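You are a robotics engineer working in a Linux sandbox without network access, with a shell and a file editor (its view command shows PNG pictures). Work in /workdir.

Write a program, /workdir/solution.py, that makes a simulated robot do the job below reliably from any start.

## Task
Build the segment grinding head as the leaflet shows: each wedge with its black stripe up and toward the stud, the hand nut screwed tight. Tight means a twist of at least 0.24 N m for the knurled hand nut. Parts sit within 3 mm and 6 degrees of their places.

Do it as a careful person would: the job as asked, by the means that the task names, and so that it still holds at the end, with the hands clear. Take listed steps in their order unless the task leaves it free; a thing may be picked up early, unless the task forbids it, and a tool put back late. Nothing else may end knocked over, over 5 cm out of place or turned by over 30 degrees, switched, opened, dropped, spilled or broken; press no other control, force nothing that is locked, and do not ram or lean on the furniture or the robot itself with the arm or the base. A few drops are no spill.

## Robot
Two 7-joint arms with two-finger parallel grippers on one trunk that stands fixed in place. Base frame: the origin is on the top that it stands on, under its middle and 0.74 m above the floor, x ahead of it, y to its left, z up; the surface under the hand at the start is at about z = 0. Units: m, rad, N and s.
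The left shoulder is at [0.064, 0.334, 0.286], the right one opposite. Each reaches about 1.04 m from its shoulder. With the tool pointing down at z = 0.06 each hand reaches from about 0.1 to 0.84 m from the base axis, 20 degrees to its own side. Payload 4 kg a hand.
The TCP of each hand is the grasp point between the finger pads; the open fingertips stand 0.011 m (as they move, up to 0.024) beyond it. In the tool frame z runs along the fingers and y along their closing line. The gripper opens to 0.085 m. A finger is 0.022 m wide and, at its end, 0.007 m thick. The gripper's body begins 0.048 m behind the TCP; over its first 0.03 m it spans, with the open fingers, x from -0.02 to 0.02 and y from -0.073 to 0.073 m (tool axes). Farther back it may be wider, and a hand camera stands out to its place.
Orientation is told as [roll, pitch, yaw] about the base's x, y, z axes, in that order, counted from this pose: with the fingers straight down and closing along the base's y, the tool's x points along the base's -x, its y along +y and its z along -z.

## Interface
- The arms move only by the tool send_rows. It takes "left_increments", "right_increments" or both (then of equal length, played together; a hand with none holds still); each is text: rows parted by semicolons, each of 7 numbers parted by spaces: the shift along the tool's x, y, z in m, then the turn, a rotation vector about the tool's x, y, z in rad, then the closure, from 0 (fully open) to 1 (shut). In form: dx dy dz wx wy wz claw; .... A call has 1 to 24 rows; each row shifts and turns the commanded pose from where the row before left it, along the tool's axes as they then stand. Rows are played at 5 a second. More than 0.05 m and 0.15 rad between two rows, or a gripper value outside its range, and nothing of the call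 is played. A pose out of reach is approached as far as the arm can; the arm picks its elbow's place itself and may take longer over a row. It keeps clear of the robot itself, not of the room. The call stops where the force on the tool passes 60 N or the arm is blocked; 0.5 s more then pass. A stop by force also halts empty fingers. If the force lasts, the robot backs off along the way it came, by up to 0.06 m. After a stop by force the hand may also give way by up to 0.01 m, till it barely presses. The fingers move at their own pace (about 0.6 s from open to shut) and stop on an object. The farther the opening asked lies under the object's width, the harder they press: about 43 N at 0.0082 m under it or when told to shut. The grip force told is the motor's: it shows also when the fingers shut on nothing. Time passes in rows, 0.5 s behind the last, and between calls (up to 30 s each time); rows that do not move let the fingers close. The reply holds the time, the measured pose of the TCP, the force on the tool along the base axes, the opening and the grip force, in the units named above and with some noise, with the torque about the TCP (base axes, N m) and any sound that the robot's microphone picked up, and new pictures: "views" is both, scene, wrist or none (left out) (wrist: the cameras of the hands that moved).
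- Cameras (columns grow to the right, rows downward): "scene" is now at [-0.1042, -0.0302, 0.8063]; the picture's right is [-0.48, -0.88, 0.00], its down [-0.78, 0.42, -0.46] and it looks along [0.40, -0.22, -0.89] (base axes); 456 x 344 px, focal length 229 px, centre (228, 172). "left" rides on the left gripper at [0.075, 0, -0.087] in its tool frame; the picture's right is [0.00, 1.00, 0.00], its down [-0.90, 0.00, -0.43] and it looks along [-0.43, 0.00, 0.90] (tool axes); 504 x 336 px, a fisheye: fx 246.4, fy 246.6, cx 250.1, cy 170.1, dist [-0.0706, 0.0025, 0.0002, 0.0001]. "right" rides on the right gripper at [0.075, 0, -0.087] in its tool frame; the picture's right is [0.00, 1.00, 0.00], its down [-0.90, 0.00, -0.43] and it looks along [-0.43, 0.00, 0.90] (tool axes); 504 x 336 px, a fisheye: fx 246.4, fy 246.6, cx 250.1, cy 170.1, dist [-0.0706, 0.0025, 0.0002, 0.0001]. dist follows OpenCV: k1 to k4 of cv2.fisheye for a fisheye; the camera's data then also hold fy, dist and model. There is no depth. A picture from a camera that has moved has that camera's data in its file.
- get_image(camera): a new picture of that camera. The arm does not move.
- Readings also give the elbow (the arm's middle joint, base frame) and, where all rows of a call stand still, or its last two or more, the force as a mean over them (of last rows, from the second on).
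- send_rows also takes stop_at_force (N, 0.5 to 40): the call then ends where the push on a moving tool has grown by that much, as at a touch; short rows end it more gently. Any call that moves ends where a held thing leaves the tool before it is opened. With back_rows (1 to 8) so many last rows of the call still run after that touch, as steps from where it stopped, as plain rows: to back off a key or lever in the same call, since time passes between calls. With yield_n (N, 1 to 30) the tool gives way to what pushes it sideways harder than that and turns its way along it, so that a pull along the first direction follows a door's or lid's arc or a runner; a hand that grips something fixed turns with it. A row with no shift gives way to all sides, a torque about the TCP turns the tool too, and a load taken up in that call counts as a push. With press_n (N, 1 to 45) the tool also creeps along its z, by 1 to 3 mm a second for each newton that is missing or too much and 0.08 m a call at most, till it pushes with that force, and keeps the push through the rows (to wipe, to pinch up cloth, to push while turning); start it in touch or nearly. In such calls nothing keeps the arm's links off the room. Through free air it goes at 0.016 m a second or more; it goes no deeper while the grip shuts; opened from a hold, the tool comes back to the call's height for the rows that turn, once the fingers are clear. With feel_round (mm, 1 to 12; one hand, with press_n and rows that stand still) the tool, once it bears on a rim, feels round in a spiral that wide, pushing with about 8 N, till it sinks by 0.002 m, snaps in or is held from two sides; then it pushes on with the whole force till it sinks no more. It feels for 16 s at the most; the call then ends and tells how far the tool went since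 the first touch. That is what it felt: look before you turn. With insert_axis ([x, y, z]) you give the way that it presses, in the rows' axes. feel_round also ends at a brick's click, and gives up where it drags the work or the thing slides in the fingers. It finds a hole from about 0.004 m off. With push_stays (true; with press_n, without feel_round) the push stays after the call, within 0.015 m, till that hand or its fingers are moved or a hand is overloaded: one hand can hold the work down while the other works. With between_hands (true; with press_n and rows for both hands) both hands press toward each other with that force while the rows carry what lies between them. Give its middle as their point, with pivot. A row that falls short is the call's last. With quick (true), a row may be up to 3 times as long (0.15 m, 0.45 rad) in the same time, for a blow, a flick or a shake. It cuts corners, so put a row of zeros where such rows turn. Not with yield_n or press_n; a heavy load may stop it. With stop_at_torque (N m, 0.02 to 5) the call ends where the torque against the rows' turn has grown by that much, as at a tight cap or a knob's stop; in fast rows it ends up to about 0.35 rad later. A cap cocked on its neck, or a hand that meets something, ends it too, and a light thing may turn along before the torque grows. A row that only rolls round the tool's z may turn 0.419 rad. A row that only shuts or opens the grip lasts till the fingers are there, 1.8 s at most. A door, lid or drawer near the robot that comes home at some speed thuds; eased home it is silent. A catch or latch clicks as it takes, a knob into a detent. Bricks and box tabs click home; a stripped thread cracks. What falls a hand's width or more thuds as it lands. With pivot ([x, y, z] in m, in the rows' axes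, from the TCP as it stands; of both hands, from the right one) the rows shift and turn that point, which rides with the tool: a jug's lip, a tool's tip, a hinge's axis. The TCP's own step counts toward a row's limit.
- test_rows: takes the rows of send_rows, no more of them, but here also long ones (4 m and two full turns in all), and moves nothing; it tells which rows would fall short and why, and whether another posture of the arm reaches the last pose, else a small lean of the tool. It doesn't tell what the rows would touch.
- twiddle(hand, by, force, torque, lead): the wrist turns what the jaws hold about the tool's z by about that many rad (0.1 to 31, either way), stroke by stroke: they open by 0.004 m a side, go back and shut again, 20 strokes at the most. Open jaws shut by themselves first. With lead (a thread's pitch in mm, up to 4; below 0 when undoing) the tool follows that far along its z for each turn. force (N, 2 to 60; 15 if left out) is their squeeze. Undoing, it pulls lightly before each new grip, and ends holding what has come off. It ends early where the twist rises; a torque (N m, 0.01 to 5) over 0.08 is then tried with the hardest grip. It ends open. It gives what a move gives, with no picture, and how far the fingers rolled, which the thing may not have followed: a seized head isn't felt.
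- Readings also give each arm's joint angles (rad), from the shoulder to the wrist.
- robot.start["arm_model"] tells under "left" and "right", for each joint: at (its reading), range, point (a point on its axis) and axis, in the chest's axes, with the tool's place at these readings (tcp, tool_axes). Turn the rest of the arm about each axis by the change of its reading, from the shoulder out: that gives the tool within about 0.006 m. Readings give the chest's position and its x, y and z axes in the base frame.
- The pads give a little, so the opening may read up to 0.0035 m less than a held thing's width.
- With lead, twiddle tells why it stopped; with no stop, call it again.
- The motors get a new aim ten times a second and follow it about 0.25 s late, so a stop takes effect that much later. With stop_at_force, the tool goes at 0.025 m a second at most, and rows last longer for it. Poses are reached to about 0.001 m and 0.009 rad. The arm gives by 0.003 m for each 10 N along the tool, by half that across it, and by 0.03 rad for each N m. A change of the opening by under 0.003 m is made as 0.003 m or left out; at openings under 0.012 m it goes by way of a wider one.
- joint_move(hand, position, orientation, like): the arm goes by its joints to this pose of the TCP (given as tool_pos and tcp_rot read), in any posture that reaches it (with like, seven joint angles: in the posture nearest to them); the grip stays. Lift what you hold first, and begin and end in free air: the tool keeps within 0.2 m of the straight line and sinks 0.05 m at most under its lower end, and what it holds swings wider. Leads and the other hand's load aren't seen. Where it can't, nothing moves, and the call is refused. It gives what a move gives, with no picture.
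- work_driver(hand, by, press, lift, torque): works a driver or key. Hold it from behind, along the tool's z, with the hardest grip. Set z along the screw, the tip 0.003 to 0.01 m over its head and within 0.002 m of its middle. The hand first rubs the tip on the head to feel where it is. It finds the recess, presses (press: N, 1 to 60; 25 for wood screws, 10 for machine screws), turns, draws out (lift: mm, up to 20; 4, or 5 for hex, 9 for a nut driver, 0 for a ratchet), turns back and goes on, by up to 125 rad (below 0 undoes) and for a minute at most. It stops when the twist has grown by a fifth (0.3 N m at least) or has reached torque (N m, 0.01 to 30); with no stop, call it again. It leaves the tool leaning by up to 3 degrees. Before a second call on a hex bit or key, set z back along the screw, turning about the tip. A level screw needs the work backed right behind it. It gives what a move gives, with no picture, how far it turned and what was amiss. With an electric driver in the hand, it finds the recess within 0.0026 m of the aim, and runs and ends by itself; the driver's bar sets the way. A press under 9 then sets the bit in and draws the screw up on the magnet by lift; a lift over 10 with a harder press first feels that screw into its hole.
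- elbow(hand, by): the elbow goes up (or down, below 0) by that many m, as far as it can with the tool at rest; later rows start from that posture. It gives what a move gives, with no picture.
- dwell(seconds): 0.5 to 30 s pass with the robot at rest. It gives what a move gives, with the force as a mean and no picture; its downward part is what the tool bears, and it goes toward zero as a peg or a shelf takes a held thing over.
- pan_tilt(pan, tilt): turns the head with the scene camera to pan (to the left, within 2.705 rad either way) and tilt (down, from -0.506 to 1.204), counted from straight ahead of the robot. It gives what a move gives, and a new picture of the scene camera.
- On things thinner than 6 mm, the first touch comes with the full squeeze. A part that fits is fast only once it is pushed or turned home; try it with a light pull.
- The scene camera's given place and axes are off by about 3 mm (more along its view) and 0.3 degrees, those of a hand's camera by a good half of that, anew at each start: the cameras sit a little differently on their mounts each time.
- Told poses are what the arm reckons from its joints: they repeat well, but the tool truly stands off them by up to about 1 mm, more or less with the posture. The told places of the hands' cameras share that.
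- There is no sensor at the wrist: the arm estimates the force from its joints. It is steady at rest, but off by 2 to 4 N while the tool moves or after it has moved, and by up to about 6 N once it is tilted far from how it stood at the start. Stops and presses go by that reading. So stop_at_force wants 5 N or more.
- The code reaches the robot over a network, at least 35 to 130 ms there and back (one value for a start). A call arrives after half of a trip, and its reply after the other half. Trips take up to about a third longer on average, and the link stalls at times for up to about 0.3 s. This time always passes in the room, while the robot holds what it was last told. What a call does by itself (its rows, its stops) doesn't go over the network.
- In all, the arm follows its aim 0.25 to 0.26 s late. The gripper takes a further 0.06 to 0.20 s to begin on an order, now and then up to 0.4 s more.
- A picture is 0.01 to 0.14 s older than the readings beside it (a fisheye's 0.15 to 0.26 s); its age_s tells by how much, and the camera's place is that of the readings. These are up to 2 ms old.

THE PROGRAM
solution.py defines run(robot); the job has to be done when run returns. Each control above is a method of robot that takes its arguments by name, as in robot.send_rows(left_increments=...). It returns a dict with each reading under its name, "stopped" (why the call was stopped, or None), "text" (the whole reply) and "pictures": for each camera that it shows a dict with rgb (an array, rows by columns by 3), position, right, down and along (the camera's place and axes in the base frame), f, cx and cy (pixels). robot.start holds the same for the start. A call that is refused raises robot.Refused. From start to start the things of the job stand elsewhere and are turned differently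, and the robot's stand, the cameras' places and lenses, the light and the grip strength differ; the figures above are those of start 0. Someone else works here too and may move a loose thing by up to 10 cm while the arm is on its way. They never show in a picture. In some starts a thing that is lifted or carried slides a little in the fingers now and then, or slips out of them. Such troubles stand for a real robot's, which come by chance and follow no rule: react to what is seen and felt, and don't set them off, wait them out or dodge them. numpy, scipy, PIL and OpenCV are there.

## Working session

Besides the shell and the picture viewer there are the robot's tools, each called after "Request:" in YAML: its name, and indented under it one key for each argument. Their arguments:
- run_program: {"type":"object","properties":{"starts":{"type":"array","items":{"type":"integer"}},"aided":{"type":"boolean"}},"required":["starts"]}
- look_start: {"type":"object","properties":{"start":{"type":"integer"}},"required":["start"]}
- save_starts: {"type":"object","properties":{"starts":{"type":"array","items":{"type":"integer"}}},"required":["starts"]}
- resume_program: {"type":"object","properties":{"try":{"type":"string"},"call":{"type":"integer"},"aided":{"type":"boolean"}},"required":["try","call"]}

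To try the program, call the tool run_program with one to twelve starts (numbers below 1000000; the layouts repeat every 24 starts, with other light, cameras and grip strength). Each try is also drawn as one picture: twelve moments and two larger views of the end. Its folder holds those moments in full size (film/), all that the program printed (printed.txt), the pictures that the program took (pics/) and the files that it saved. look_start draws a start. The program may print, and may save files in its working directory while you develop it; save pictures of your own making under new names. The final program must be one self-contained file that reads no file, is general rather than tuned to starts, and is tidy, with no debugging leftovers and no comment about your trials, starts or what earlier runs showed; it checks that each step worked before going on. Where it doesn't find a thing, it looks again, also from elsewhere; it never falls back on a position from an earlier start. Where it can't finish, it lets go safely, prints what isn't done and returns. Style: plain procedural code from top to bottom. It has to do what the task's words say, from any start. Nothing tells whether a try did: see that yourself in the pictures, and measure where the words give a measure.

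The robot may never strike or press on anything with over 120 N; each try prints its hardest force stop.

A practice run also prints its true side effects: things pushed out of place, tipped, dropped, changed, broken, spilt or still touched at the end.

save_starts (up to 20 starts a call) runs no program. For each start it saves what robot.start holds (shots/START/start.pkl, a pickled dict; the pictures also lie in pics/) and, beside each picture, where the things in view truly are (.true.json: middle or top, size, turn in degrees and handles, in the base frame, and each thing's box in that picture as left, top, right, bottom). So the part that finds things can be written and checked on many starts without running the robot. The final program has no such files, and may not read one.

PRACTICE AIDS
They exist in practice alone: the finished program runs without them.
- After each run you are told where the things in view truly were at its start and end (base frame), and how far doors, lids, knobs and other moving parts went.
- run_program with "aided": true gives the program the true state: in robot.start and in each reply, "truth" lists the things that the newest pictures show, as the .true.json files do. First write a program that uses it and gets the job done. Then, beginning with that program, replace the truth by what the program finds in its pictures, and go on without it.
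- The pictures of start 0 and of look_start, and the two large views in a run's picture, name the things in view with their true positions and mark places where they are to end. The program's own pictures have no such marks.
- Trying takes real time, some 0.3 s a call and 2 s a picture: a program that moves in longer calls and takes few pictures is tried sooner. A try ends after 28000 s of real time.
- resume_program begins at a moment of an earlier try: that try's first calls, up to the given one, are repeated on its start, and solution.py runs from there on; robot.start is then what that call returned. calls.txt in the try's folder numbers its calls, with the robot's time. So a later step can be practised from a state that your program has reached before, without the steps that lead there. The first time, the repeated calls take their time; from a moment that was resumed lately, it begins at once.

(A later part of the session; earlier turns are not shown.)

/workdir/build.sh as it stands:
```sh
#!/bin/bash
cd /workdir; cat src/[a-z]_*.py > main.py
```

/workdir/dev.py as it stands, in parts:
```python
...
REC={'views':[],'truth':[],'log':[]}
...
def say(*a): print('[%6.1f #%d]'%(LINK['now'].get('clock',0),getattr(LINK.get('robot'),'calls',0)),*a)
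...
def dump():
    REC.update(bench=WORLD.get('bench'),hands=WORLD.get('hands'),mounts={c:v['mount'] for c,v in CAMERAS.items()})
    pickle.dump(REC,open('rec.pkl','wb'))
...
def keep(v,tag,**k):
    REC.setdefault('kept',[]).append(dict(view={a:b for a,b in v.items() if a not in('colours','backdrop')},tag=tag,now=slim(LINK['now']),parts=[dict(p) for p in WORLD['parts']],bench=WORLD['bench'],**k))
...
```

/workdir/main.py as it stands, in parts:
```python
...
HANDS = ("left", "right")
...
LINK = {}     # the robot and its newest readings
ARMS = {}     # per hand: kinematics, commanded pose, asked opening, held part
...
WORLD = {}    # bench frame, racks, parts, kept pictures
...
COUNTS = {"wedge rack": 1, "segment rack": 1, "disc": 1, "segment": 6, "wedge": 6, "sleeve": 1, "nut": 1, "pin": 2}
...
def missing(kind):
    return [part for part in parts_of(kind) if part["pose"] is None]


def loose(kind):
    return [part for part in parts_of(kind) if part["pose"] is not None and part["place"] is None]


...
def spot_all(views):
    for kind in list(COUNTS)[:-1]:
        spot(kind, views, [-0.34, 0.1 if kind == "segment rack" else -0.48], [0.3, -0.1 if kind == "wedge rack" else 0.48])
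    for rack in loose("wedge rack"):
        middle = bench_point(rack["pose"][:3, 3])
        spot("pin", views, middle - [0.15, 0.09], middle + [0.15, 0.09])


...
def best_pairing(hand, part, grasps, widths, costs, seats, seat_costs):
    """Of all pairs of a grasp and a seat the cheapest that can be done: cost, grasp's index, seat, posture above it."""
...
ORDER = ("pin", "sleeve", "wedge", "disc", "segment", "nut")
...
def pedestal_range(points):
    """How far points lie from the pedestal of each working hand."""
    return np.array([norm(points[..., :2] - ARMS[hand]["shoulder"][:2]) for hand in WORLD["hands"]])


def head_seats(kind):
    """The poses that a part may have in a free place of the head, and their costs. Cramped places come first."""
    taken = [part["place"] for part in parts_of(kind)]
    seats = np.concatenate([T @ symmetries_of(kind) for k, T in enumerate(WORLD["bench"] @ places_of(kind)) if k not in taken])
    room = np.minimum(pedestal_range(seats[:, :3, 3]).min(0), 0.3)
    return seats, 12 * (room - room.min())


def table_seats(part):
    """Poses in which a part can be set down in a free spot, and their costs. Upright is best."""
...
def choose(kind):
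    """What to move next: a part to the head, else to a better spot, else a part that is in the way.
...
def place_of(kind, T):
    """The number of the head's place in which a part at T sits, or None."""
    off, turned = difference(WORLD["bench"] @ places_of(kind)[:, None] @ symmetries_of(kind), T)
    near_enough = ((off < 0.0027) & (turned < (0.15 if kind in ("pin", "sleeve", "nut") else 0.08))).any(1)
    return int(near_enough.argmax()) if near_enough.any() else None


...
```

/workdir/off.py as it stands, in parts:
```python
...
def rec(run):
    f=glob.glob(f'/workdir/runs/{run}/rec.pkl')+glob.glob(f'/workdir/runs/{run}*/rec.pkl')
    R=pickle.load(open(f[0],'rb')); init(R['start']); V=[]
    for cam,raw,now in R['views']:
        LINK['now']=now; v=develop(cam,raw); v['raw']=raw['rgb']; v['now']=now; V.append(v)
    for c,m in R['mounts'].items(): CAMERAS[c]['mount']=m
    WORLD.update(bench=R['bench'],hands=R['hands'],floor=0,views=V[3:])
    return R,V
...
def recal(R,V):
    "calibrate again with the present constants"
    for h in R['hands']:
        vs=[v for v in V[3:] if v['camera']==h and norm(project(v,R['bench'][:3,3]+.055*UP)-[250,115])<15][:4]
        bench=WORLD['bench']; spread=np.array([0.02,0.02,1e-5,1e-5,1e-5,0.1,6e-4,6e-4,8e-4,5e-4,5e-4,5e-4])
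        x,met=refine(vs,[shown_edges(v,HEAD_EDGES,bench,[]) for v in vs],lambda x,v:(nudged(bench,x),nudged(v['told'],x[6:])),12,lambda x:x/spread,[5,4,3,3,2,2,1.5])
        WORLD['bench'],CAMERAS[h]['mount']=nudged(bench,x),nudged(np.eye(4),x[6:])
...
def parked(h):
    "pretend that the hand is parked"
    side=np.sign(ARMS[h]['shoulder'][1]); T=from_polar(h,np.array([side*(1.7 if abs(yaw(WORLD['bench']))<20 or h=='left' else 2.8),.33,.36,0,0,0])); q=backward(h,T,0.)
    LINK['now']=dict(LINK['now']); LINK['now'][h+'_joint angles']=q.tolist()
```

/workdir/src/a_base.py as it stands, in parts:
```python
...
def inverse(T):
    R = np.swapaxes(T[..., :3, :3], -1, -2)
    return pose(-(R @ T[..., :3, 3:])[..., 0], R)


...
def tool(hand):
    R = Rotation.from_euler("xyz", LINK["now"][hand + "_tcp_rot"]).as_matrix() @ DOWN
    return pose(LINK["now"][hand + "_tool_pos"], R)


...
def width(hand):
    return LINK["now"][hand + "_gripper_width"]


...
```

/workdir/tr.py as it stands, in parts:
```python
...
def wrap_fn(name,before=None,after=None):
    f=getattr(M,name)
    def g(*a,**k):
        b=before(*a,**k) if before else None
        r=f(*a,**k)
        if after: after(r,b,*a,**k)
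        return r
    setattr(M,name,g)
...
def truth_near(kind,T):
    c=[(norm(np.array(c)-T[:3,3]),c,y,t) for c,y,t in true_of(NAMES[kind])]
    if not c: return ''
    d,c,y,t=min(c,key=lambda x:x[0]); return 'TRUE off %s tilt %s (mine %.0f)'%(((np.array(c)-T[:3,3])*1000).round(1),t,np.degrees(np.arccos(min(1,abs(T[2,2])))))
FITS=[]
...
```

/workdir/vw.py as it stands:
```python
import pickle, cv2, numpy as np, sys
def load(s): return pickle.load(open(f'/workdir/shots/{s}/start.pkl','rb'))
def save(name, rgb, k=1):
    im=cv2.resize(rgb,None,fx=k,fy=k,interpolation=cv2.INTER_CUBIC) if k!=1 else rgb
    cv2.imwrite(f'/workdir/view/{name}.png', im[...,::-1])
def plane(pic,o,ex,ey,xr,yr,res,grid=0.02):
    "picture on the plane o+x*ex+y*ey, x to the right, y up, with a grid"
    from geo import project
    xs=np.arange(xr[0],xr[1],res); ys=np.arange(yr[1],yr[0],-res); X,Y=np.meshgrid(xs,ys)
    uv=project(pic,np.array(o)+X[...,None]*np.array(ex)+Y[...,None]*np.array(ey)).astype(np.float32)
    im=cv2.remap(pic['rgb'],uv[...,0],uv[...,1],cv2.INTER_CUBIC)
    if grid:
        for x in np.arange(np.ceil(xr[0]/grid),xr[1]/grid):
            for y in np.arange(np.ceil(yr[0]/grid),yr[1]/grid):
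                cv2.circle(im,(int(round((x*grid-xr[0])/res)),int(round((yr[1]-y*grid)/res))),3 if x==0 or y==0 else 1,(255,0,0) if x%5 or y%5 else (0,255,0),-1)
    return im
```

```bash
cd /workdir; cat tr.py off.py kv.py sub.py; head -30 e3.py; cat layouts.txt | head -60
```

```text
"logs what the program does, by wrapping its functions"
from dev import *
import dev
def wrap_fn(name,before=None,after=None):
    f=getattr(M,name)
    def g(*a,**k):
        b=before(*a,**k) if before else None
        r=f(*a,**k)
        if after: after(r,b,*a,**k)
        return r
    setattr(M,name,g)
def loc(T): return (inverse(WORLD['bench'])@T)
def where(T):
    L=loc(T); return '%s up %s'%((L[:3,3]*1000).round(1),L[:3,2].round(2))
NAMES=dict(pin='drive pin',sleeve='nylon sleeve',wedge='brass wedge',disc='clamp disc',segment='grinding segment',nut='hand nut')
def truth_near(kind,T):
    c=[(norm(np.array(c)-T[:3,3]),c,y,t) for c,y,t in true_of(NAMES[kind])]
    if not c: return ''
    d,c,y,t=min(c,key=lambda x:x[0]); return 'TRUE off %s tilt %s (mine %.0f)'%(((np.array(c)-T[:3,3])*1000).round(1),t,np.degrees(np.arccos(min(1,abs(T[2,2])))))
FITS=[]
wrap_fn('fit_thing',None,lambda r,b,*a,**k:FITS.append(r[1]) or FITS.__delitem__(slice(0,-20)))
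def a_choose(r,b,kind):
    if r is None: say('NO PLAN',kind,[where(p['pose']) for p in loose(kind)],len(missing(kind))); return
    T=r['part']['pose']@r['grasp']
    say('plan',r['part']['kind'],r['hand'],'head' if r['to_head'] else 'TABLE','cost %.1f'%r['cost'],where(r['part']['pose']),'w %.0f tilt %.0f'%(r['wide']*1000,np.degrees(np.arccos(min(1,-T[2,2])))))
wrap_fn('choose',None,a_choose)
def a_confirm(r,b,part,view):
    keep(view,'pick',kind=part['kind'],T=part['pose'])
    say('  confirm' if r else '  NOT CONFIRMED','%.2f'%FITS[-1],((part['pose']-b)[:3,3]*1000).round(1),truth_near(part['kind'],part['pose']))
wrap_fn('confirm',lambda part,view:part['pose'].copy(),a_confirm)
wrap_fn('take',None,lambda r,b,h,*a:r or say('  TAKE FAILED',width(h)))
def a_grip(r,b,h,view):
    arm=ARMS[h]; T=view['tool']@arm['grip']; kind=arm['part']['kind']; keep(view,'slid' if r else 'held',kind=kind,T=T,T0=view['tool']@b,wide=arm['wide'],true=true_of(NAMES[kind]))
    d=arm['grip']@inverse(b)
    far=min([norm(np.array(c)-T[:3,3]) for c,y,t in true_of(NAMES[kind])] or [0])
    if r or far>.002 or REC.get('all'): say('  SLID' if r else '  grip',((arm['grip']-b)[:3,3]*1000).round(1),mm(d)[4],truth_near(kind,T))
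wrap_fn('check_grip',lambda h,v:ARMS[h]['grip'].copy(),a_grip)
SEAT=[None]
def a_frame(r,b,h,view): SEAT[0]=r@SEAT[1]; REC.get('all') and say('  frame',mm(inverse(WORLD['bench'])@r)[:3])
wrap_fn('head_frame',None,a_frame)
def b_insert(h,seat): SEAT[:]=[seat,loc(seat)]
def a_insert(r,b,h,seat): r or say('  INSERT FAILED'); SEAT[0]=None
wrap_fn('insert',b_insert,a_insert)
def off_seat(h): return mm(inverse(SEAT[0])@tool(h)@ARMS[h]['grip'])[:3] if SEAT[0] is not None else ''
wrap_fn('sink',lambda h,d:off_seat(h),lambda r,b,h,d:say('  sink',b,'->',off_seat(h)))
wrap_fn('feel_in',None,lambda r,b,h,*a:say('  FELT',off_seat(h),LINK['now']['stopped'][:70] if LINK['now']['stopped'] else None))
wrap_fn('forget',lambda part,point:sys._getframe(2).f_code.co_name,lambda r,b,part,point:say('  FORGET',part['kind'],'by',b,(loc(pose(point))[:3,3]*1000).round()))
def a_identify(r,b,kind,clues,seed):
    if WORLD['floor']==0:
        say('  identify',kind,len(clues),'%.2f'%r[1],*((where(r[0]),truth_near(kind,r[0])) if r[0] is not None else ()))
        if r[0] is not None:
            for v,_ in clues[:3]: keep(v,'identify',kind=kind,T=r[0])
wrap_fn('identify',None,a_identify)
wrap_fn('survey',lambda *a:say('survey'))
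wrap_fn('take_stock',None,lambda r,b:say('stock',{k:(len(missing(k)),sum(not p['sure'] for p in parts_of(k))) for k in COUNTS if missing(k) or not all(p['sure'] for p in parts_of(k))},WORLD['hands']))
wrap_fn('set_down',lambda h:say('  set down'))
wrap_fn('drop_gently',lambda h:say('  DROP GENTLY'))
wrap_fn('travel',None,lambda r,b,h,*a:r or say('  travel failed',h))
wrap_fn('park',None,lambda r,b,h:r or say('  PARK FAILED',h))
def b_fit(kind):
    if REC.get('ck'): checkpoint('%s_%s'%(REC['ck'],kind))
wrap_fn('fit_parts',b_fit)
def go_on(first):
    for kind in ORDER[ORDER.index(first):]:
        if not M.fit_parts(kind): print('Not done',kind); break
    M.park(LINK['busy'])
"offline replay of recorded pictures"
import glob
from t1 import *
def rec(run):
    f=glob.glob(f'/workdir/runs/{run}/rec.pkl')+glob.glob(f'/workdir/runs/{run}*/rec.pkl')
    R=pickle.load(open(f[0],'rb')); init(R['start']); V=[]
    for cam,raw,now in R['views']:
        LINK['now']=now; v=develop(cam,raw); v['raw']=raw['rgb']; v['now']=now; V.append(v)
    for c,m in R['mounts'].items(): CAMERAS[c]['mount']=m
    WORLD.update(bench=R['bench'],hands=R['hands'],floor=0,views=V[3:])
    return R,V
def truth(R,upto=None):
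    T={}
    for t in R['truth'][:upto]:
        for th in (t or []): T[(th['name'],tuple(th['centre']))]=th
    return list(T.values())
def sheet(ims,name='a',cols=4,k=1):
    ims=list(ims)
    while len(ims)%cols: ims.append(ims[0]*0)
    save(name,np.vstack([np.hstack(ims[i:i+cols]) for i in range(0,len(ims),cols)]),k)
def yaw(T): return np.degrees(np.arctan2(T[1,0],T[0,0]))
def mm(T): return np.r_[T[:3,3]*1000,np.degrees(Rotation.from_matrix(T[:3,:3]).as_rotvec())].round(2)
def recal(R,V):
    "calibrate again with the present constants"
    for h in R['hands']:
        vs=[v for v in V[3:] if v['camera']==h and norm(project(v,R['bench'][:3,3]+.055*UP)-[250,115])<15][:4]
        bench=WORLD['bench']; spread=np.array([0.02,0.02,1e-5,1e-5,1e-5,0.1,6e-4,6e-4,8e-4,5e-4,5e-4,5e-4])
        x,met=refine(vs,[shown_edges(v,HEAD_EDGES,bench,[]) for v in vs],lambda x,v:(nudged(bench,x),nudged(v['told'],x[6:])),12,lambda x:x/spread,[5,4,3,3,2,2,1.5])
        WORLD['bench'],CAMERAS[h]['mount']=nudged(bench,x),nudged(np.eye(4),x[6:])
def draw(v,solids=(),k=1):
    im=cv2.resize(v['raw'],None,fx=k,fy=k,interpolation=cv2.INTER_CUBIC)
    for T,half,r in solids:
        E=shape([drum(r,-half[2],half[2]) if r else block(2*half)],spacing=0.006) if half.max()<0.45 else None
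        if E is None: continue
        for p in project(v,carry(T,E[:,:3])): cv2.circle(im,tuple(((p+.5)*k-.5).round().astype(int).tolist()),0,(0,255,0),-1)
    return im
def crop(v,c,fits=(),r=0.04,size=220,solids=()):
    p=project(v,np.array(c,float)); k=size/(2*r/norm(camera_pose(v)[:3,3]-c)*246)
    A=np.array([[k,0,size/2-k*p[0]],[0,k,size/2-k*p[1]]]); im=cv2.warpAffine(np.clip(v['rgb']*1.3,0,255).astype(np.uint8),A,(size,size),flags=cv2.INTER_CUBIC)
    for E,T,own in fits:
        sh=shown_edges(v,E,T,list(own)+list(solids))
        if len(sh):
            for q in project(v,carry(T,sh[:,:3])): cv2.circle(im,tuple((A@[*q,1]).round().clip(-999,999).astype(int).tolist()),1,(0,255,0),-1)
    return im
def pf(kind,T): return (KINDS[kind]["edges"],T,solids_of(kind,T) if kind=="disc" else [])
def nearest(V,c,n): 
    vs=sorted([v for v in V if unhidden(v,np.array(c,float)[None],[])[0]],key=lambda v:norm(v['told'][:3,3]-c))[:n]
    return (vs*n)[:n]
def world(run):
    R,V=rec(run); recal(R,V); f=f'/workdir/view/stock_{run}.pkl'
    import os
    if os.path.exists(f): WORLD['parts']=pickle.load(open(f,'rb'))
    else: take_stock(V[3:]); pickle.dump(WORLD['parts'],open(f,'wb'))
    for h in HANDS: ARMS[h]['aim']=tool(h)
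    return R,V
def parked(h):
    "pretend that the hand is parked"
    side=np.sign(ARMS[h]['shoulder'][1]); T=from_polar(h,np.array([side*(1.7 if abs(yaw(WORLD['bench']))<20 or h=='left' else 2.8),.33,.36,0,0,0])); q=backward(h,T,0.)
    LINK['now']=dict(LINK['now']); LINK['now'][h+'_joint angles']=q.tolist()
from off import *
import os
def kept(run,ck=None):
    R=pickle.load(open(glob.glob(f'runs/{run}*/rec.pkl')[0],'rb'))
    for c,m in R['mounts'].items(): CAMERAS[c]={'mount':m}
    WORLD.update(bench=R['bench'],floor=0)
    return R['kept']
def show(K,size=300,cols=5,r=None):
    ims=[]
    for k in K:
        v=dict(k['view']); v['rgb']=255*(v['rgb']/255)**0.75/1.2
        im=crop(v,k['T'][:3,3],[(KINDS[k['kind']]['edges'],k['T'],own_solids(k['kind'],k['T']))],r or max(0.035,KINDS[k['kind']]['size'].max()*.66),size)
        cv2.putText(im,'%s %.0f'%(k['tag'],k['now']['clock']),(3,14),0,.5,(255,255,0),1); ims.append(im)
    sheet(ims,cols=min(cols,len(ims)))
if __name__=='__main__':
    K=kept(sys.argv[1]); tags=sys.argv[2].split(','); kinds=sys.argv[3].split(',') if len(sys.argv)>3 and sys.argv[3]!='all' else None
    t0,t1=(float(sys.argv[4]),float(sys.argv[5])) if len(sys.argv)>4 else (0,1e9)
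    show([k for k in K if (k['tag'] in tags or tags==['all']) and (not kinds or k['kind'] in kinds) and t0<=k['now']['clock']<=t1][:15])
def sub(f,a,b):
    f='/workdir/src/'+f; s=open(f).read(); assert s.count(a)==1,(f,a,s.count(a)); open(f,'w').write(s.replace(a,b))
from sub import sub
def between(f,a,b,new):
    p='/workdir/src/'+f; s=open(p).read(); i=s.index(a); j=s.index(b,i) if b else len(s); open(p,'w').write(s[:i]+new+s[j:])
sub('a_base.py','STUD_TOP, STUD_RADIUS = 0.108, 0.006','STUD_TOP, STUD_RADIUS, THREAD_PITCH, THREAD_LENGTH = 0.108, 0.006, 0.00175, 0.0106')
sub('c_see.py','''def hands_for(point):
    """The working hands, the one that gets to a point more easily first."""''','''def hands_for(point, hands=None):
    """The working hands, or the given ones; the one that gets to a point more easily first."""''')
sub('c_see.py','sorted(WORLD["hands"], key=awkward)','sorted(hands or WORLD["hands"], key=awkward)')
sub('e_find.py','''RACK_HOLES = np.array([[-0.08, -0.0364, 0.0195], [-0.02, -0.0364, 0.0195]])
''','')
between('e_find.py','def spot_all(views):','def take_stock','''def bench_point(point):
    return carry(inverse(WORLD["bench"]), point[None])[0, :2]


def spot_all(views):
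    for kind in list(COUNTS)[:-1]:
        spot(kind, views, [-0.34, 0.1 if kind == "segment rack" else -0.48], [0.3, -0.1 if kind == "wedge rack" else 0.48])
    for rack in loose("wedge rack"):
        middle = bench_point(rack["pose"][:3, 3])
        spot("pin", views, middle - [0.15, 0.09], middle + [0.15, 0.09])


''')
between('e_find.py','def take_stock','def search','''def take_stock():
    """Finds the racks and all parts. The pins are first looked for on the wedges' rack."""
    WORLD["parts"] = [{"kind": kind, "pose": None, "place": None, "last": None, "sure": True, "examined": False, "tried": []}
                      for kind, count in COUNTS.items() for _ in range(count)]
    views = WORLD.pop("views") + survey()
    spot_all(views)
    if any(missing(kind) for kind in COUNTS):
== 0 [0.4555, -0.0621, 0.3679] [0.0619, -0.6763, 0.3603] [-0.497, 1.094] [0.817, 0.627, 0.098, 0.782, -0.058, 1.737, 2.393] [-1.496, 0.079, 0.08, 1.606, -0.007, 1.457, -1.566]
   brass wedge (0.252,-0.768,0.020|-113,0) (0.154,-0.606,0.020|155,0) (0.153,-0.471,0.020|179,0) (0.174,-0.522,0.020|8,0) (0.355,-0.482,0.020|165,0) (0.242,-0.480,0.020|64,0) {(0.016, 0.03, 0.04)}
   clamp disc (0.443,0.004,0.013|-32,0) {(0.115, 0.115, 0.026)}
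   drive pin (0.242,-0.604,0.029|177,0) (0.302,-0.607,0.029|177,0) {(0.01, 0.01, 0.045)}
   grinding segment (0.011,-0.172,0.043|40,0) (0.534,-0.137,0.043|90,0) (0.151,-0.375,0.043|122,0) (0.117,-0.267,0.043|5,0) (0.414,-0.451,0.043|137,0) (0.259,-0.255,0.043|-73,0) {(0.018, 0.05, 0.085)}
   nylon sleeve (0.372,-0.701,0.007|148,0) {(0.028, 0.028, 0.013)}
== 1 [0.4551, -0.0671, 0.3982] [0.1685, -0.6625, 0.3859] [-0.527, 0.939] [0.764, 0.665, -0.065, 0.614, 0.042, 1.862, 2.339] [-0.902, 0.079, 0.396, 1.527, -0.031, 1.541, -1.843]
   brass wedge (0.210,-0.400,0.020|161,0) (0.367,-0.739,0.020|1,0) (0.159,-0.601,0.020|-120,0) (0.498,-0.592,0.020|-148,0) (0.325,-0.751,0.020|-73,0) (0.178,-0.509,0.020|-34,0) {(0.016, 0.03, 0.04)}
   clamp disc (0.223,-0.078,0.013|75,0) {(0.115, 0.115, 0.026)}
   drive pin (0.275,-0.652,0.029|180,0) (0.335,-0.652,0.029|180,0) {(0.01, 0.01, 0.045)}
   grinding segment (0.152,-0.310,0.043|-150,0) (0.471,-0.473,0.043|-103,0) (0.226,-0.317,0.043|-73,0) (0.486,-0.432,0.043|89,0) (0.439,-0.312,0.043|75,0) (0.297,-0.299,0.043|55,0) {(0.018, 0.05, 0.085)}
   nylon sleeve (0.431,-0.520,0.011|150,22) {(0.028, 0.028, 0.013)}
== 2 [0.4002, 0.4826, 0.3687] [0.4995, -0.3357, 0.2447] [0.574, 1.187] [0.106, 0.148, 0.637, 1.524, -0.089, 1.499, -2.609] [0.749, 0.585, 1.23, 1.641, -0.567, 1.325, -2.569]
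   brass wedge (0.437,-0.109,0.020|21,0) (0.264,-0.139,0.020|-85,0) (0.271,0.067,0.020|122,0) (0.363,-0.149,0.020|141,0) (0.100,0.015,0.020|168,0) (0.125,-0.135,0.020|37,0) {(0.016, 0.03, 0.04)}
   clamp disc (0.347,0.520,0.013|14,0) {(0.115, 0.115, 0.026)}
   drive pin (0.175,-0.052,0.029|-180,0) (0.235,-0.052,0.029|-180,0) {(0.01, 0.01, 0.045)}
   grinding segment (0.044,0.130,0.043|128,0) (0.050,0.466,0.043|-19,0) (0.076,0.185,0.043|-71,0) (0.248,0.294,0.043|76,0) (0.125,0.278,0.043|-172,0) (0.377,0.237,0.043|3,0) {(0.018, 0.05, 0.085)}
   nylon sleeve (0.136,0.104,0.007|92,0) {(0.028, 0.028, 0.013)}
== 3 [0.4588, -0.0303, 0.3656] [0.2062, -0.782, 0.3083] [-0.733, 0.995] [0.775, 0.562, 0.096, 0.902, -0.051, 1.679, 2.442] [-0.963, 0.415, 0.464, 1.358, -0.187, 1.407, -1.717]
   brass wedge (0.473,-0.756,0.020|63,0) (0.477,-0.473,0.020|-83,0) (0.135,-0.413,0.020|94,0) (0.306,-0.713,0.020|-81,0) (0.122,-0.665,0.020|146,0) (0.268,-0.802,0.020|-29,0) {(0.016, 0.03, 0.04)}
   clamp disc (0.426,-0.037,0.013|-101,0) {(0.115, 0.115, 0.026)}
   drive pin (0.253,-0.626,0.029|177,0) (0.313,-0.629,0.029|177,0) {(0.01, 0.01, 0.045)}
   grinding segment (0.238,-0.328,0.043|-47,0) (0.296,-0.225,0.049|0,0) (0.458,-0.154,0.043|83,0) (0.458,-0.306,0.043|-122,0) (0.156,-0.204,0.043|-145,0) (0.334,-0.293,0.043|61,0) {(0.018, 0.05, 0.085)}
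   nylon sleeve (0.485,-0.393,0.007|-4,0) {(0.028, 0.028, 0.013)}
== 4 [0.4595, -0.0021, 0.383] [0.1707, -0.6622, 0.3463] [-0.536, 0.955] [0.62, 0.524, -0.148, 0.918, 0.075, 1.703, 2.402] [-0.974, 0.091, 0.312, 1.641, -0.028, 1.417, -1.855]
   brass wedge (0.178,-0.480,0.020|-144,0) (0.461,-0.631,0.020|5,0) (0.102,-0.602,0.020|112,0) (0.436,-0.714,0.020|4,0) (0.495,-0.536,0.020|-107,0) (0.471,-0.363,0.020|143,0) {(0.016, 0.03, 0.04)}
   clamp disc (0.459,-0.079,0.013|-178,0) {(0.115, 0.115, 0.026)}
   drive pin (0.252,-0.618,0.029|176,0) (0.311,-0.623,0.029|176,0) {(0.01, 0.01, 0.045)}
   grinding segment (0.163,-0.354,0.043|-121,0) (0.190,-0.415,0.043|-87,0) (0.154,-0.187,0.043|150,0) (0.232,-0.123,0.043|-178,0) (0.376,-0.297,0.043|143,0) (0.263,-0.311,0.043|138,0) {(0.018, 0.05, 0.085)}
   nylon sleeve (0.377,-0.774,0.007|-41,0) {(0.028, 0.028, 0.013)}
== 5 [0.3608, 0.4998, 0.3672] [0.3694, 0.0688, 0.3305] [0.279, 1.121] [-0.157, 0.072, 0.394, 1.595, -0.028, 1.482, -2.585] [0.909, 0.471, 0.002, 1.164, -0.002, 1.506, 2.234]
   brass wedge (0.237,0.306,0.020|-49,0) (0.124,0.255,0.020|164,0) (0.461,0.076,0.020|70,0) (0.063,-0.083,0.020|-37,0) (0.279,-0.036,0.020|80,0) (0.009,-0.202,0.020|104,0) {(0.016, 0.03, 0.04)}
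   clamp disc (0.637,0.241,0.013|-122,0) {(0.115, 0.115, 0.026)}
   drive pin (0.106,-0.044,0.029|135,0) (0.148,-0.086,0.029|135,0) {(0.01, 0.01, 0.045)}
   grinding segment (0.516,0.277,0.043|40,0) (0.586,0.366,0.043|148,0) (0.292,0.395,0.043|-97,0) (0.161,0.349,0.043|-122,0) (0.487,0.185,0.049|-45,0) (0.408,0.008,0.043|-31,0) {(0.018, 0.05, 0.085)}
   nylon sleeve (0.295,-0.112,0.025|-107,0) {(0.028, 0.028, 0.013)}
== 6 [0.3439, 0.3058, 0.3525] [0.377, 0.0104, 0.3382] [0.182, 1.155] [1.726, -0.438, 1.133, 1.801, 0.396, 1.538, 2.499] [0.827, 0.368, 0.016, 1.302, -0.007, 1.47, 2.325]
   brass wedge (0.113,-0.216,0.020|-112,0) (0.357,-0.231,0.020|3,0) (0.114,0.026,0.020|37,0) (0.137,-0.310,0.020|-64,0) (0.374,0.106,0.020|-53,0) (0.394,0.177,0.020|29,0) {(0.016, 0.03, 0.04)}
   clamp disc (0.164,0.455,0.013|-160,0) {(0.115, 0.115, 0.026)}
   drive pin (0.204,-0.162,0.029|-175,0) (0.263,-0.157,0.029|-175,0) {(0.01, 0.01, 0.045)}
   grinding segment (0.334,0.188,0.043|37,0) (0.262,0.194,0.043|49,0) (0.284,0.375,0.043|108,0) (0.009,0.217,0.043|-143,0) (0.383,0.402,0.043|93,0) (0.083,0.110,0.043|-97,0) {(0.018, 0.05, 0.085)}
   nylon sleeve (0.081,-0.117,0.007|-113,0) {(0.028, 0.028, 0.013)}
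== 7 [0.4589, -0.0295, 0.3982] [0.0623, -0.6762, 0.3535] [-0.679, 1.033] [0.75, 0.578, 0.047, 0.768, -0.026, 1.796, 2.426] [-1.478, 0.08, 0.099, 1.625, -0.009, 1.436, -1.562]
   brass wedge (0.089,-0.512,0.020|173,0) (0.107,-0.811,0.020|-60,0) (0.383,-0.792,0.020|89,0) (0.294,-0.818,0.020|-155,0) (0.136,-0.611,0.020|62,0) (0.228,-0.571,0.020|-67,0) {(0.016, 0.03, 0.04)}
   clamp disc (0.214,-0.109,0.013|-173,0) {(0.115, 0.115, 0.026)}
   drive pin (0.244,-0.697,0.029|178,0) (0.304,-0.699,0.029|178,0) {(0.01, 0.01, 0.045)}
   grinding segment (0.332,-0.362,0.043|25,0) (0.435,-0.459,0.043|-102,0) (0.171,-0.410,0.043|-35,0) (0.139,-0.311,0.043|-148,0) (0.276,-0.343,0.043|-38,0) (0.487,-0.209,0.043|16,0) {(0.018, 0.05, 0.085)}
   nylon sleeve (0.133,-0.728,0.007|-131,0) {(0.028, 0.028, 0.013)}
== 8 [0.4582, -0.0344, 0.3981] [0.2062, -0.7815, 0.2923] [-0.771, 1.007] [0.649, 0.6, -0.23, 0.747, 0.134, 1.805, 2.335] [-0.991, 0.421, 0.414, 1.395, -0.169, 1.36, -1.733]
   brass wedge (0.112,-0.719,0.020|76,0) (0.464,-0.766,0.020|-34,0) (0.125,-0.629,0.020|27,0) (0.293,-0.760,0.020|-174,0) (0.205,-0.573,0.020|-145,0) (0.488,-0.516,0.020|29,0) {(0.016, 0.03, 0.04)}
   clamp disc (0.245,-0.083,0.013|-5,0) {(0.115, 0.115, 0.026)}
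   drive pin (0.309,-0.672,0.029|-179,0) (0.369,-0.671,0.029|-179,0) {(0.01, 0.01, 0.045)}
   grinding segment (0.214,-0.484,0.043|-162,0) (0.321,-0.298,0.009|-32,90) (0.195,-0.281,0.043|-152,0) (0.418,-0.026,0.043|-153,0) (0.205,-0.396,0.043|155,0) (0.473,-0.304,0.043|61,0) {(0.018, 0.05, 0.085)}
   nylon sleeve (0.493,-0.453,0.007|-17,0) {(0.028, 0.028, 0.013)}
== 9 [0.4592, -0.0284, 0.3983] [0.0622, -0.6765, 0.3901] [-0.677, 0.937] [0.724, 0.578, -0.01, 0.77, 0.005, 1.794, 2.409] [-1.431, 0.073, 0.15, 1.517, -0.01, 1.552, -1.559]
   brass wedge (0.193,-0.241,0.020|-125,0) (0.132,-0.667,0.020|40,0) (0.196,-0.674,0.020|-133,0) (0.478,-0.518,0.020|75,0) (0.539,-0.681,0.020|72,0) (0.389,-0.750,0.020|-60,0) {(0.016, 0.03, 0.04)}
   clamp disc (0.450,-0.043,0.013|-133,0) {(0.115, 0.115, 0.026)}
   drive pin (0.246,-0.648,0.029|-180,0) (0.306,-0.648,0.029|-180,0) {(0.01, 0.01, 0.045)}
   grinding segment (0.508,-0.162,0.043|100,0) (0.138,-0.447,0.009|64,90) (0.213,-0.391,0.009|-133,90) (0.429,-0.287,0.043|89,0) (0.294,-0.148,0.043|-78,0) (0.483,-0.399,0.043|45,0) {(0.018, 0.05, 0.085)}
   nylon sleeve (0.463,-0.331,0.007|-163,0) {(0.028, 0.028, 0.013)}
```

```bash
cd /workdir; cat dev.py t1.py; cat exp_drop.py
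```

```text
"development wrapper: records pictures, readings and truth"
import sys,time,pickle,json,traceback; sys.path.insert(0,'/workdir')
import main as M
from main import *
np.set_printoptions(precision=4,suppress=True,linewidth=200)
REC={'views':[],'truth':[],'log':[]}
_dev=M.develop
def slim(r): return {k:v for k,v in r.items() if k not in('pictures','text','truth')}
def develop_rec(camera,raw):
    v=_dev(camera,raw); v['index']=len(REC['views']); REC['views'].append((camera,raw,slim(LINK['now']))); return v
M.develop=develop_rec
class Spy:
    def __init__(s,r): s.r=r; s.start=r.start; s.Refused=r.Refused; s.calls=0; REC['start']=slim(r.start); REC['truth'].append(r.start.get('truth'))
    def __getattr__(s,n):
        f=getattr(s.r,n)
        def g(**k):
            s.calls+=1
            try: out=f(**k)
            except s.r.Refused as e: say('REFUSED',n,str(e)[:200]); raise
            if n=='get_image': REC['truth'].append(out.get('truth'))
            if n=='test_rows' and not out['text'].startswith('every row'): say('  test:',out['text'][:110])
            if n!='test_rows' and REC.get('loud') and (out.get('stopped') and 'as much as was asked' not in out['stopped'] or 'as far as the arm' in out['text']): say('  stop:',n,str(out.get('stopped'))[:150],'SHORT' if 'as far as' in out['text'] else '')
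            if n=='joint_move' and REC.get('loud'): say('  jm',k['hand'])
            return out
        return g
def say(*a): print('[%6.1f #%d]'%(LINK['now'].get('clock',0),getattr(LINK.get('robot'),'calls',0)),*a)
def yaw(T): return np.degrees(np.arctan2(T[1,0],T[0,0]))
def mm(T): return np.r_[T[:3,3]*1000,np.degrees(Rotation.from_matrix(T[:3,:3]).as_rotvec())].round(2)
def dump():
    REC.update(bench=WORLD.get('bench'),hands=WORLD.get('hands'),mounts={c:v['mount'] for c,v in CAMERAS.items()})
    pickle.dump(REC,open('rec.pkl','wb'))
def guarded(f):
    def run(robot):
        t=time.process_time()
        try: f(Spy(robot))
        except Exception: traceback.print_exc(file=sys.stdout)
        dump(); say('cpu',round(time.process_time()-t,1),'pictures',len(REC['views']))
    return run
def checkpoint(name):
    n=LINK['robot'].calls
    pickle.dump((n,ARMS,CAMERAS,WORLD,{k:(slim(v) if k=='now' else v) for k,v in LINK.items() if k!='robot'},REC['start']),open(f'/workdir/ck/{name}.pkl','wb')); say('checkpoint',name,'call',n)
def restore(robot,name):
    n,a,c,w,l,REC['start']=pickle.load(open(f'/workdir/ck/{name}.pkl','rb'))
    for s,v in ((ARMS,a),(CAMERAS,c),(WORLD,w),(LINK,l)): s.clear(); s.update(v)
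    LINK['robot']=robot; robot.calls=n; REC['cameras']=c
def keep(v,tag,**k):
    REC.setdefault('kept',[]).append(dict(view={a:b for a,b in v.items() if a not in('colours','backdrop')},tag=tag,now=slim(LINK['now']),parts=[dict(p) for p in WORLD['parts']],bench=WORLD['bench'],**k))
def force(h): return np.array(LINK['now'][h+'_ft_force'])
def true_of(name):
    return [(t['centre'],t['yaw'],t['tilt']) for t in REC['truth'][-1] or [] if name in t['name']]
from vw import *
import main as M, time
from main import *
np.set_printoptions(precision=3,suppress=True)
def init(d):
    for g in (LINK,ARMS,CAMERAS,WORLD): g.clear()
    LINK['now']=d
    for h in HANDS: read_arm(h,d)
    WORLD.update(racks=[],parts=[])
if __name__=='__main__':
  for s in range(24):
    d=load(s); init(d); t=time.time()
    views=[develop(c,p) for c,p in d['pictures'].items()]
    G=guess_benches(views); b,sc=match_head(views[0],G[0])
    f=lambda T:(T[:2,3],round(np.degrees(np.arctan2(T[1,0],T[0,0]))))
    print(s,len(G),*f(G[0]),*f(b),round(sc,2),round(time.time()-t,1))
import sys; sys.path.insert(0,"/workdir")
from tr import *
REC['loud']=True
def job(robot):
    M.find_head(M.wake(robot)); M.take_stock()
    rnd=np.random.default_rng(int(abs(WORLD['bench'][0,3])*1e5))
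    REC['ref']=[v['index'] for v in WORLD['views']]; REC['drops']=[]
    for n in range(2):
        plan=M.choose('pin'); h=plan['hand']; part=plan['part']; M.take_turn(h); P0=part['pose'].copy()
        if not M.take(h,part,plan['grasp'],plan['wide'],plan['posture']):
            say('slipped by itself')
        else:
            T=P0@plan['grasp']
            if n==0: by=np.r_[rnd.normal(0,.001,2),rnd.uniform(.03,.09)]; M.move(h,shifted(T,by))
            else: by=(WORLD['bench'][:3,3]-P0[:3,3])*[1,1,0]*rnd.uniform(0,1)+.12*UP; M.move(h,shifted(T,by))
            ARMS[h]['part']=None; M.set_opening(h,.02); M.rest(h,10); M.forget(part,tool(h)[:3,3])
        pt=tool(h)[:3,3]*[1,1,0]
        M.move(h,shifted(ARMS[h]['aim'],.05*UP))
        def cost(v): return norm(v['told'][:3,3]-pt)+9*(not unhidden(v,pt[None],[])[0])
        again=[]
        for v in sorted(WORLD['views'],key=cost)[:5]:
            M.take_turn(v['camera'])
            if M.travel(v['camera'],v['tool'],v['posture']): again.append((v['index'],M.snap(v['camera'])['index']))
        tr=[t for T in REC['truth'][-5:] for t in T if 'pin' in t['name']]; tr=list({tuple(t['centre']):t for t in tr}.values())
        say('dropped at',pt,[(t['centre'],t['tilt'],t['yaw']) for t in tr])
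        wide=[v['index'] for v in M.look_round(pt+.02*UP,[.26,.31,.38])]
        others=[p['pose'][:3,3] for p in loose('pin')]+[np.array(d['true']['centre']) for d in REC['drops']]
        t=max(tr,key=lambda t:min(norm(np.array(t['centre'])-o) for o in others))
        close=[v['index'] for v in M.look_round(np.array(t['centre']),[.17,.21,.26,.32])]
        REC['drops'].append(dict(pt=pt,again=again,wide=wide,close=close,true=t,all=tr,parts=[dict(p) for p in WORLD['parts']]))
run=guarded(job)
```

```bash
cd /workdir; cat >> tr.py <<'EOF'
wrap_fn('screw',None,lambda r,b,h,by:say('  screw',round(by,1),r[0],r[1],'z %.1f w %.1f'%(tool(h)[2,3]*1000,width(h)*1000)))
wrap_fn('tighten',None,lambda r,b,*a:say('  tighten',r))
def a_sits(r,b,part,views):
    if not r or REC.get('all'): say('  sits' if r else '  DOES NOT SIT',part['kind'],part['place'],'%.2f'%FITS[-1],truth_near(part['kind'],part['pose']))
    if not r:
        for v in views[:3]: keep(v,'sits',kind=part['kind'],T=part['pose'])
wrap_fn('sits_right',None,a_sits)
wrap_fn('find_pins',None,lambda r,b,*a:WORLD['floor']==0 and say('  pins',[('%.2f'%s,where(T),truth_near('pin',T)) for T,s in r[:2]]))
wrap_fn('deliver',lambda h:ARMS[h]['part'],lambda r,b,h:b['place'] is None and say('  DELIVER FAILED','held' if ARMS[h]['part'] else 'lost'))
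EOF
cat > t12.py <<'EOF'
"offline planner test over recorded surveys"
from off import *
import os
def world2(run):
    R,V=rec(run); recal(R,V); f=f'/workdir/view/stock2_{run}.pkl'
    WORLD['mirages']=[]; LINK['busy']=R['hands'][-1]
    if os.path.exists(f): WORLD['parts']=pickle.load(open(f,'rb'))
    else:
        WORLD['parts'] = [{"kind": kind, "pose": None, "place": None, "last": None, "sure": True, "examined": False, "tried": []} for kind, count in COUNTS.items() for _ in range(count)]
        n=4*len(R['hands'])+10
        spot_all(V[3:3+n]); pickle.dump(WORLD['parts'],open(f,'wb'))
    for h in HANDS: ARMS[h]['aim']=tool(h)
    return R,V
def loc(T): return (inverse(WORLD['bench'])@T)
def where(T):
    L=loc(T); return '%s up %s'%((L[:3,3]*1000).round(),L[:3,2].round(1))
M.examine=lambda part:part.update(sure=True)
def simulate(run):
    R,V=world2(run); t=time.time(); out=[]
    print('==',run,R['hands'],'missing',{k:len(missing(k)) for k in COUNTS if missing(k)})
    for h in HANDS: parked(h)
    for kind in ORDER:
        for n in range(20):
            if not loose(kind): break
            plan=choose(kind)
            if plan is None: print('  NO PLAN',kind,[where(p['pose']) for p in loose(kind)],pedestal_range(loose(kind)[0]['pose'][:3,3])); [p.update(pose=None) for p in loose(kind)]; break
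            h,part=plan['hand'],plan['part']; LINK['busy']=h
            seats=head_seats(part['kind']) if plan['to_head'] else table_seats(part)
            ARMS[h]['part']=part
            c,_,seat,q=best_pairing(h,part,plan['grasp'][None],np.array([plan['wide']]),np.zeros(1),*seats)
            ARMS[h]['part']=None
            if not plan['to_head'] or plan['cost']>6: print('  ',kind,part['kind'],h,'head' if plan['to_head'] else 'TABLE','%.1f'%plan['cost'],where(part['pose']),'->',where(seat),'w %.0f'%(1000*plan['wide']))
            out.append(plan['cost'])
            part.update(pose=seat,place=place_of(part['kind'],seat) if plan['to_head'] else None)
        else: print('  LOOP',kind)
    print('  costs',np.round(out,1),round(time.time()-t))
if __name__=='__main__':
    for run in sys.argv[1:]: simulate(run)
EOF
./build.sh; (python t12.py 009_start0 009_start6 010_start1 010_start2 010_start3 010_start5 010_start9 010_start12 > view/p1.txt 2>&1 &) ; timeout 560 python t12.py 010_start14 010_start17 010_start18 014_start4 016_start7 016_start8 016_start10 016_start15 > view/p2.txt 2>&1; sleep 10; cat view/p1.txt view/p2.txt
```

```text
== 009_start0 ['right'] missing {}
   wedge wedge right TABLE 7.9 [-143.  -95.   20.] up [0. 0. 1.] -> [  0. 340.  20.] up [ 0. -0.  1.] w 30
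  costs [1.5 1.7 2.2 2.5 2.7 2.9 2.2 1.6 7.9 1.3 1.5 3.2 4.  2.3 0.9 1.1 2.5 1.2] 9
== 009_start6 ['left', 'right'] missing {}
   wedge wedge left TABLE 11.3 [-107. -387.   20.] up [ 0. -0.  1.] -> [-180. -200.   20.] up [0. 0. 1.] w 14
  costs [ 1.4  1.8  2.3  2.3 11.3  1.5  1.6  1.4  1.6  2.7  4.   2.8  1.2  0.8
  1.8  1.5  0.9  1.1] 6
== 010_start1 ['right'] missing {}
  costs [0.9 0.9 3.1 2.9 2.6 1.4 1.8 1.3 1.6 1.7 3.2 0.8 1.5 0.8 0.8 2.6 1.2] 6
== 010_start2 ['left', 'right'] missing {}
   nut nut left TABLE 7.4 [130. -33.  10.] up [-0. -0.  1.] -> [100. 340.  10.] up [ 0. -0.  1.] w 36
  costs [1.1 1.2 1.8 1.5 2.  2.6 1.6 1.6 3.6 2.4 3.2 4.9 1.2 1.6 2.8 1.9 7.4 1.4] 9
== 010_start3 ['right'] missing {}
   nut nut right TABLE 8.6 [-214.  -44.   10.] up [0. 0. 1.] -> [100. 340.  10.] up [-0. -0.  1.] w 36
  costs [0.9 1.  1.6 3.8 1.5 1.6 1.7 1.4 1.3 1.2 1.2 2.4 0.7 1.  2.3 0.8 8.6 1.1] 7
== 010_start5 ['right'] missing {}
   wedge wedge right TABLE 12.9 [   5. -412.   20.] up [-0.  0.  1.] -> [-240. -200.   20.] up [-0.  0.  1.] w 14
  costs [ 1.5  1.2  1.8 12.9  1.2  1.3  1.2  2.4  1.8  4.8  3.3  0.7  0.7  1.8
  2.2  1.8  3.5  1.1] 6
== 010_start9 ['right'] missing {}
  costs [0.9 0.9 1.6 1.9 1.8 1.9 1.4 1.5 4.1 1.3 4.2 1.1 0.8 0.7 0.8 4.6 1.2] 5
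== 010_start12 ['right'] missing {}
   wedge wedge right TABLE 8.3 [-179.  -21.   20.] up [-0. -0.  1.] -> [-180. -280.   20.] up [ 0. -0.  1.] w 30
   wedge wedge right TABLE 12.1 [ -63. -117.   23.] up [ 0.4 -0.7  0.5] -> [ -40. -340.   20.] up [ 0. -0.  1.] w 14
  costs [ 0.9  0.9  1.7  2.7  2.6  1.9  1.4  8.3  1.4 12.1  1.3  1.7  2.8  3.3
  0.9  0.8  2.3  1.   1.7] 8
== 010_start14 ['right'] missing {}
   wedge wedge right TABLE 8.8 [  57. -117.    5.] up [-0.4 -0.9  0.1] -> [-180. -180.   20.] up [-0. -0.  1.] w 30
   wedge wedge right TABLE 10.6 [-140.  -35.   20.] up [0. 0. 1.] -> [-180. -180.   20.] up [-0. -0.  1.] w 14
  costs [ 0.9  0.9  1.7  1.6  1.4  2.4  1.3  8.8  1.4 10.6  1.7  1.3  3.   3.2
  2.2  1.   0.8  3.2  1.2] 7
== 010_start17 ['left', 'right'] missing {'wedge': 1}
   wedge wedge right head 6.1 [-145.   82.   20.] up [ 0. -0.  1.] -> [ -0. -54.  50.] up [-0. -0.  1.] w 30
   wedge wedge left TABLE 12.2 [-186. -111.    8.] up [-1.  -0.1  0. ] -> [ 120. -340.    8.] up [ 0. -1.  0.] w 30
   wedge wedge right TABLE 10.1 [ 120. -340.    8.] up [ 0. -1.  0.] -> [ 120. -340.   20.] up [-0.  0.  1.] w 30
  costs [ 1.1  1.3  2.   6.1  1.8  1.8  2.9 12.2 10.1  1.5  2.1  3.3  2.4  1.2
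  2.9  0.9  4.3  2.4] 6
== 010_start18 ['right'] missing {}
   wedge wedge right TABLE 12.3 [-131.  -84.   15.] up [-1.   0.1 -0. ] -> [ -40. -340.   15.] up [0. 1. 0.] w 40
   wedge wedge right TABLE 11.2 [ -40. -340.   15.] up [0. 1. 0.] -> [ -40. -340.   15.] up [0.7 0.7 0. ] w 40
   wedge wedge right TABLE 11.2 [ -40. -340.   15.] up [0.7 0.7 0. ] -> [ -40. -340.   15.] up [0.7 0.7 0. ] w 40
   wedge wedge right TABLE 11.2 [ -40. -340.   15.] up [0.7 0.7 0. ] -> [ -40. -340.   15.] up [0.7 0.7 0. ] w 40
   wedge wedge right TABLE 11.2 [ -40. -340.   15.] up [0.7 0.7 0. ] -> [ -40. -340.   15.] up [0.7 0.7 0. ] w 40
   wedge wedge right TABLE 11.2 [ -40. -340.   15.] up [0.7 0.7 0. ] -> [ -40. -340.   15.] up [0.7 0.7 0. ] w 40
   wedge wedge right TABLE 11.2 [ -40. -340.   15.] up [0.7 0.7 0. ] -> [ -40. -340.   15.] up [0.7 0.7 0. ] w 40
   wedge wedge right TABLE 11.2 [ -40. -340.   15.] up [0.7 0.7 0. ] -> [ -40. -340.   15.] up [0.7 0.7 0. ] w 40
   wedge wedge right TABLE 11.2 [ -40. -340.   15.] up [0.7 0.7 0. ] -> [ -40. -340.   15.] up [0.7 0.7 0. ] w 40
   wedge wedge right TABLE 11.2 [ -40. -340.   15.] up [0.7 0.7 0. ] -> [ -40. -340.   15.] up [0.7 0.7 0. ] w 40
   wedge wedge right TABLE 11.2 [ -40. -340.   15.] up [0.7 0.7 0. ] -> [ -40. -340.   15.] up [0.7 0.7 0. ] w 40
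   wedge wedge right TABLE 11.2 [ -40. -340.   15.] up [0.7 0.7 0. ] -> [ -40. -340.   15.] up [0.7 0.7 0. ] w 40
   wedge wedge right TABLE 11.2 [ -40. -340.   15.] up [0.7 0.7 0. ] -> [ -40. -340.   15.] up [0.7 0.7 0. ] w 40
   wedge wedge right TABLE 11.2 [ -40. -340.   15.] up [0.7 0.7 0. ] -> [ -40. -340.   15.] up [0.7 0.7 0. ] w 40
   wedge wedge right TABLE 11.2 [ -40. -340.   15.] up [0.7 0.7 0. ] -> [ -40. -340.   15.] up [0.7 0.7 0. ] w 40
  LOOP wedge
   nut nut right TABLE 8.7 [-219.    3.   10.] up [ 0. -0.  1.] -> [100. 340.  10.] up [ 0. -0.  1.] w 36
  costs [ 0.9  0.9  4.   1.6  1.9  2.3  2.1  1.9 12.3 11.2 11.2 11.2 11.2 11.2
 11.2 11.2 11.2 11.2 11.2 11.2 11.2 11.2 11.2  1.6  3.3  1.3  0.8  2.1
  0.8  1.   8.7  1.1] 10
== 014_start4 ['right'] missing {}
  costs [0.8 0.9 1.5 1.8 1.6 1.7 1.7 1.4 4.6 1.3 3.3 0.7 1.7 2.6 2.4 0.9 1.8] 7
== 016_start7 ['right'] missing {}
   wedge wedge right TABLE 8.2 [-209.  -37.   20.] up [0.1 0.  1. ] -> [-180. -200.   20.] up [0. 0. 1.] w 30
   wedge wedge right TABLE 10.2 [-67. -95.  20.] up [ 0. -0.  1.] -> [-160. -300.   20.] up [0. 0. 1.] w 14
  costs [ 0.9  0.8  1.6  2.3  1.7  1.5  1.1  8.2  1.2 10.2  1.4  1.8  2.9  3.5
  0.8  2.   0.7  1.   1.2] 7
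== 016_start8 ['right'] missing {}
  NO PLAN segment ['[-23. 127.   9.] up [-1.  -0.2 -0. ]'] [0.263]
   nut nut right TABLE 7.7 [-217.  -88.   10.] up [0. 0. 1.] -> [-180. -240.   10.] up [0. 0. 1.] w 36
  costs [0.7 0.7 1.5 1.7 1.9 2.1 1.2 1.1 1.6 1.7 2.3 1.5 0.7 2.7 0.9 7.7 1.3] 6
== 016_start10 ['right'] missing {'segment': 1}
  costs [1.5 1.7 2.1 3.  2.9 2.5 2.5 2.5 2.3 2.2 2.7 1.3 1.9 1.7 0.8 1.1] 9
== 016_start15 ['left', 'right'] missing {}
   wedge wedge left TABLE 10.1 [-205.  117.   20.] up [0. 0. 1.] -> [ 120. -400.   20.] up [0. 0. 1.] w 30
   wedge wedge right TABLE 11.6 [ 44. 130.  22.] up [-0.1 -0.3  1. ] -> [ 120. -400.   20.] up [0. 0. 1.] w 14
  costs [ 1.6  1.6  2.4  2.7 10.1  2.8  2.3  2.8  1.1 11.6  1.3  2.3  2.9  1.9
  0.9  2.2  1.1  1.7  1.9] 6
```

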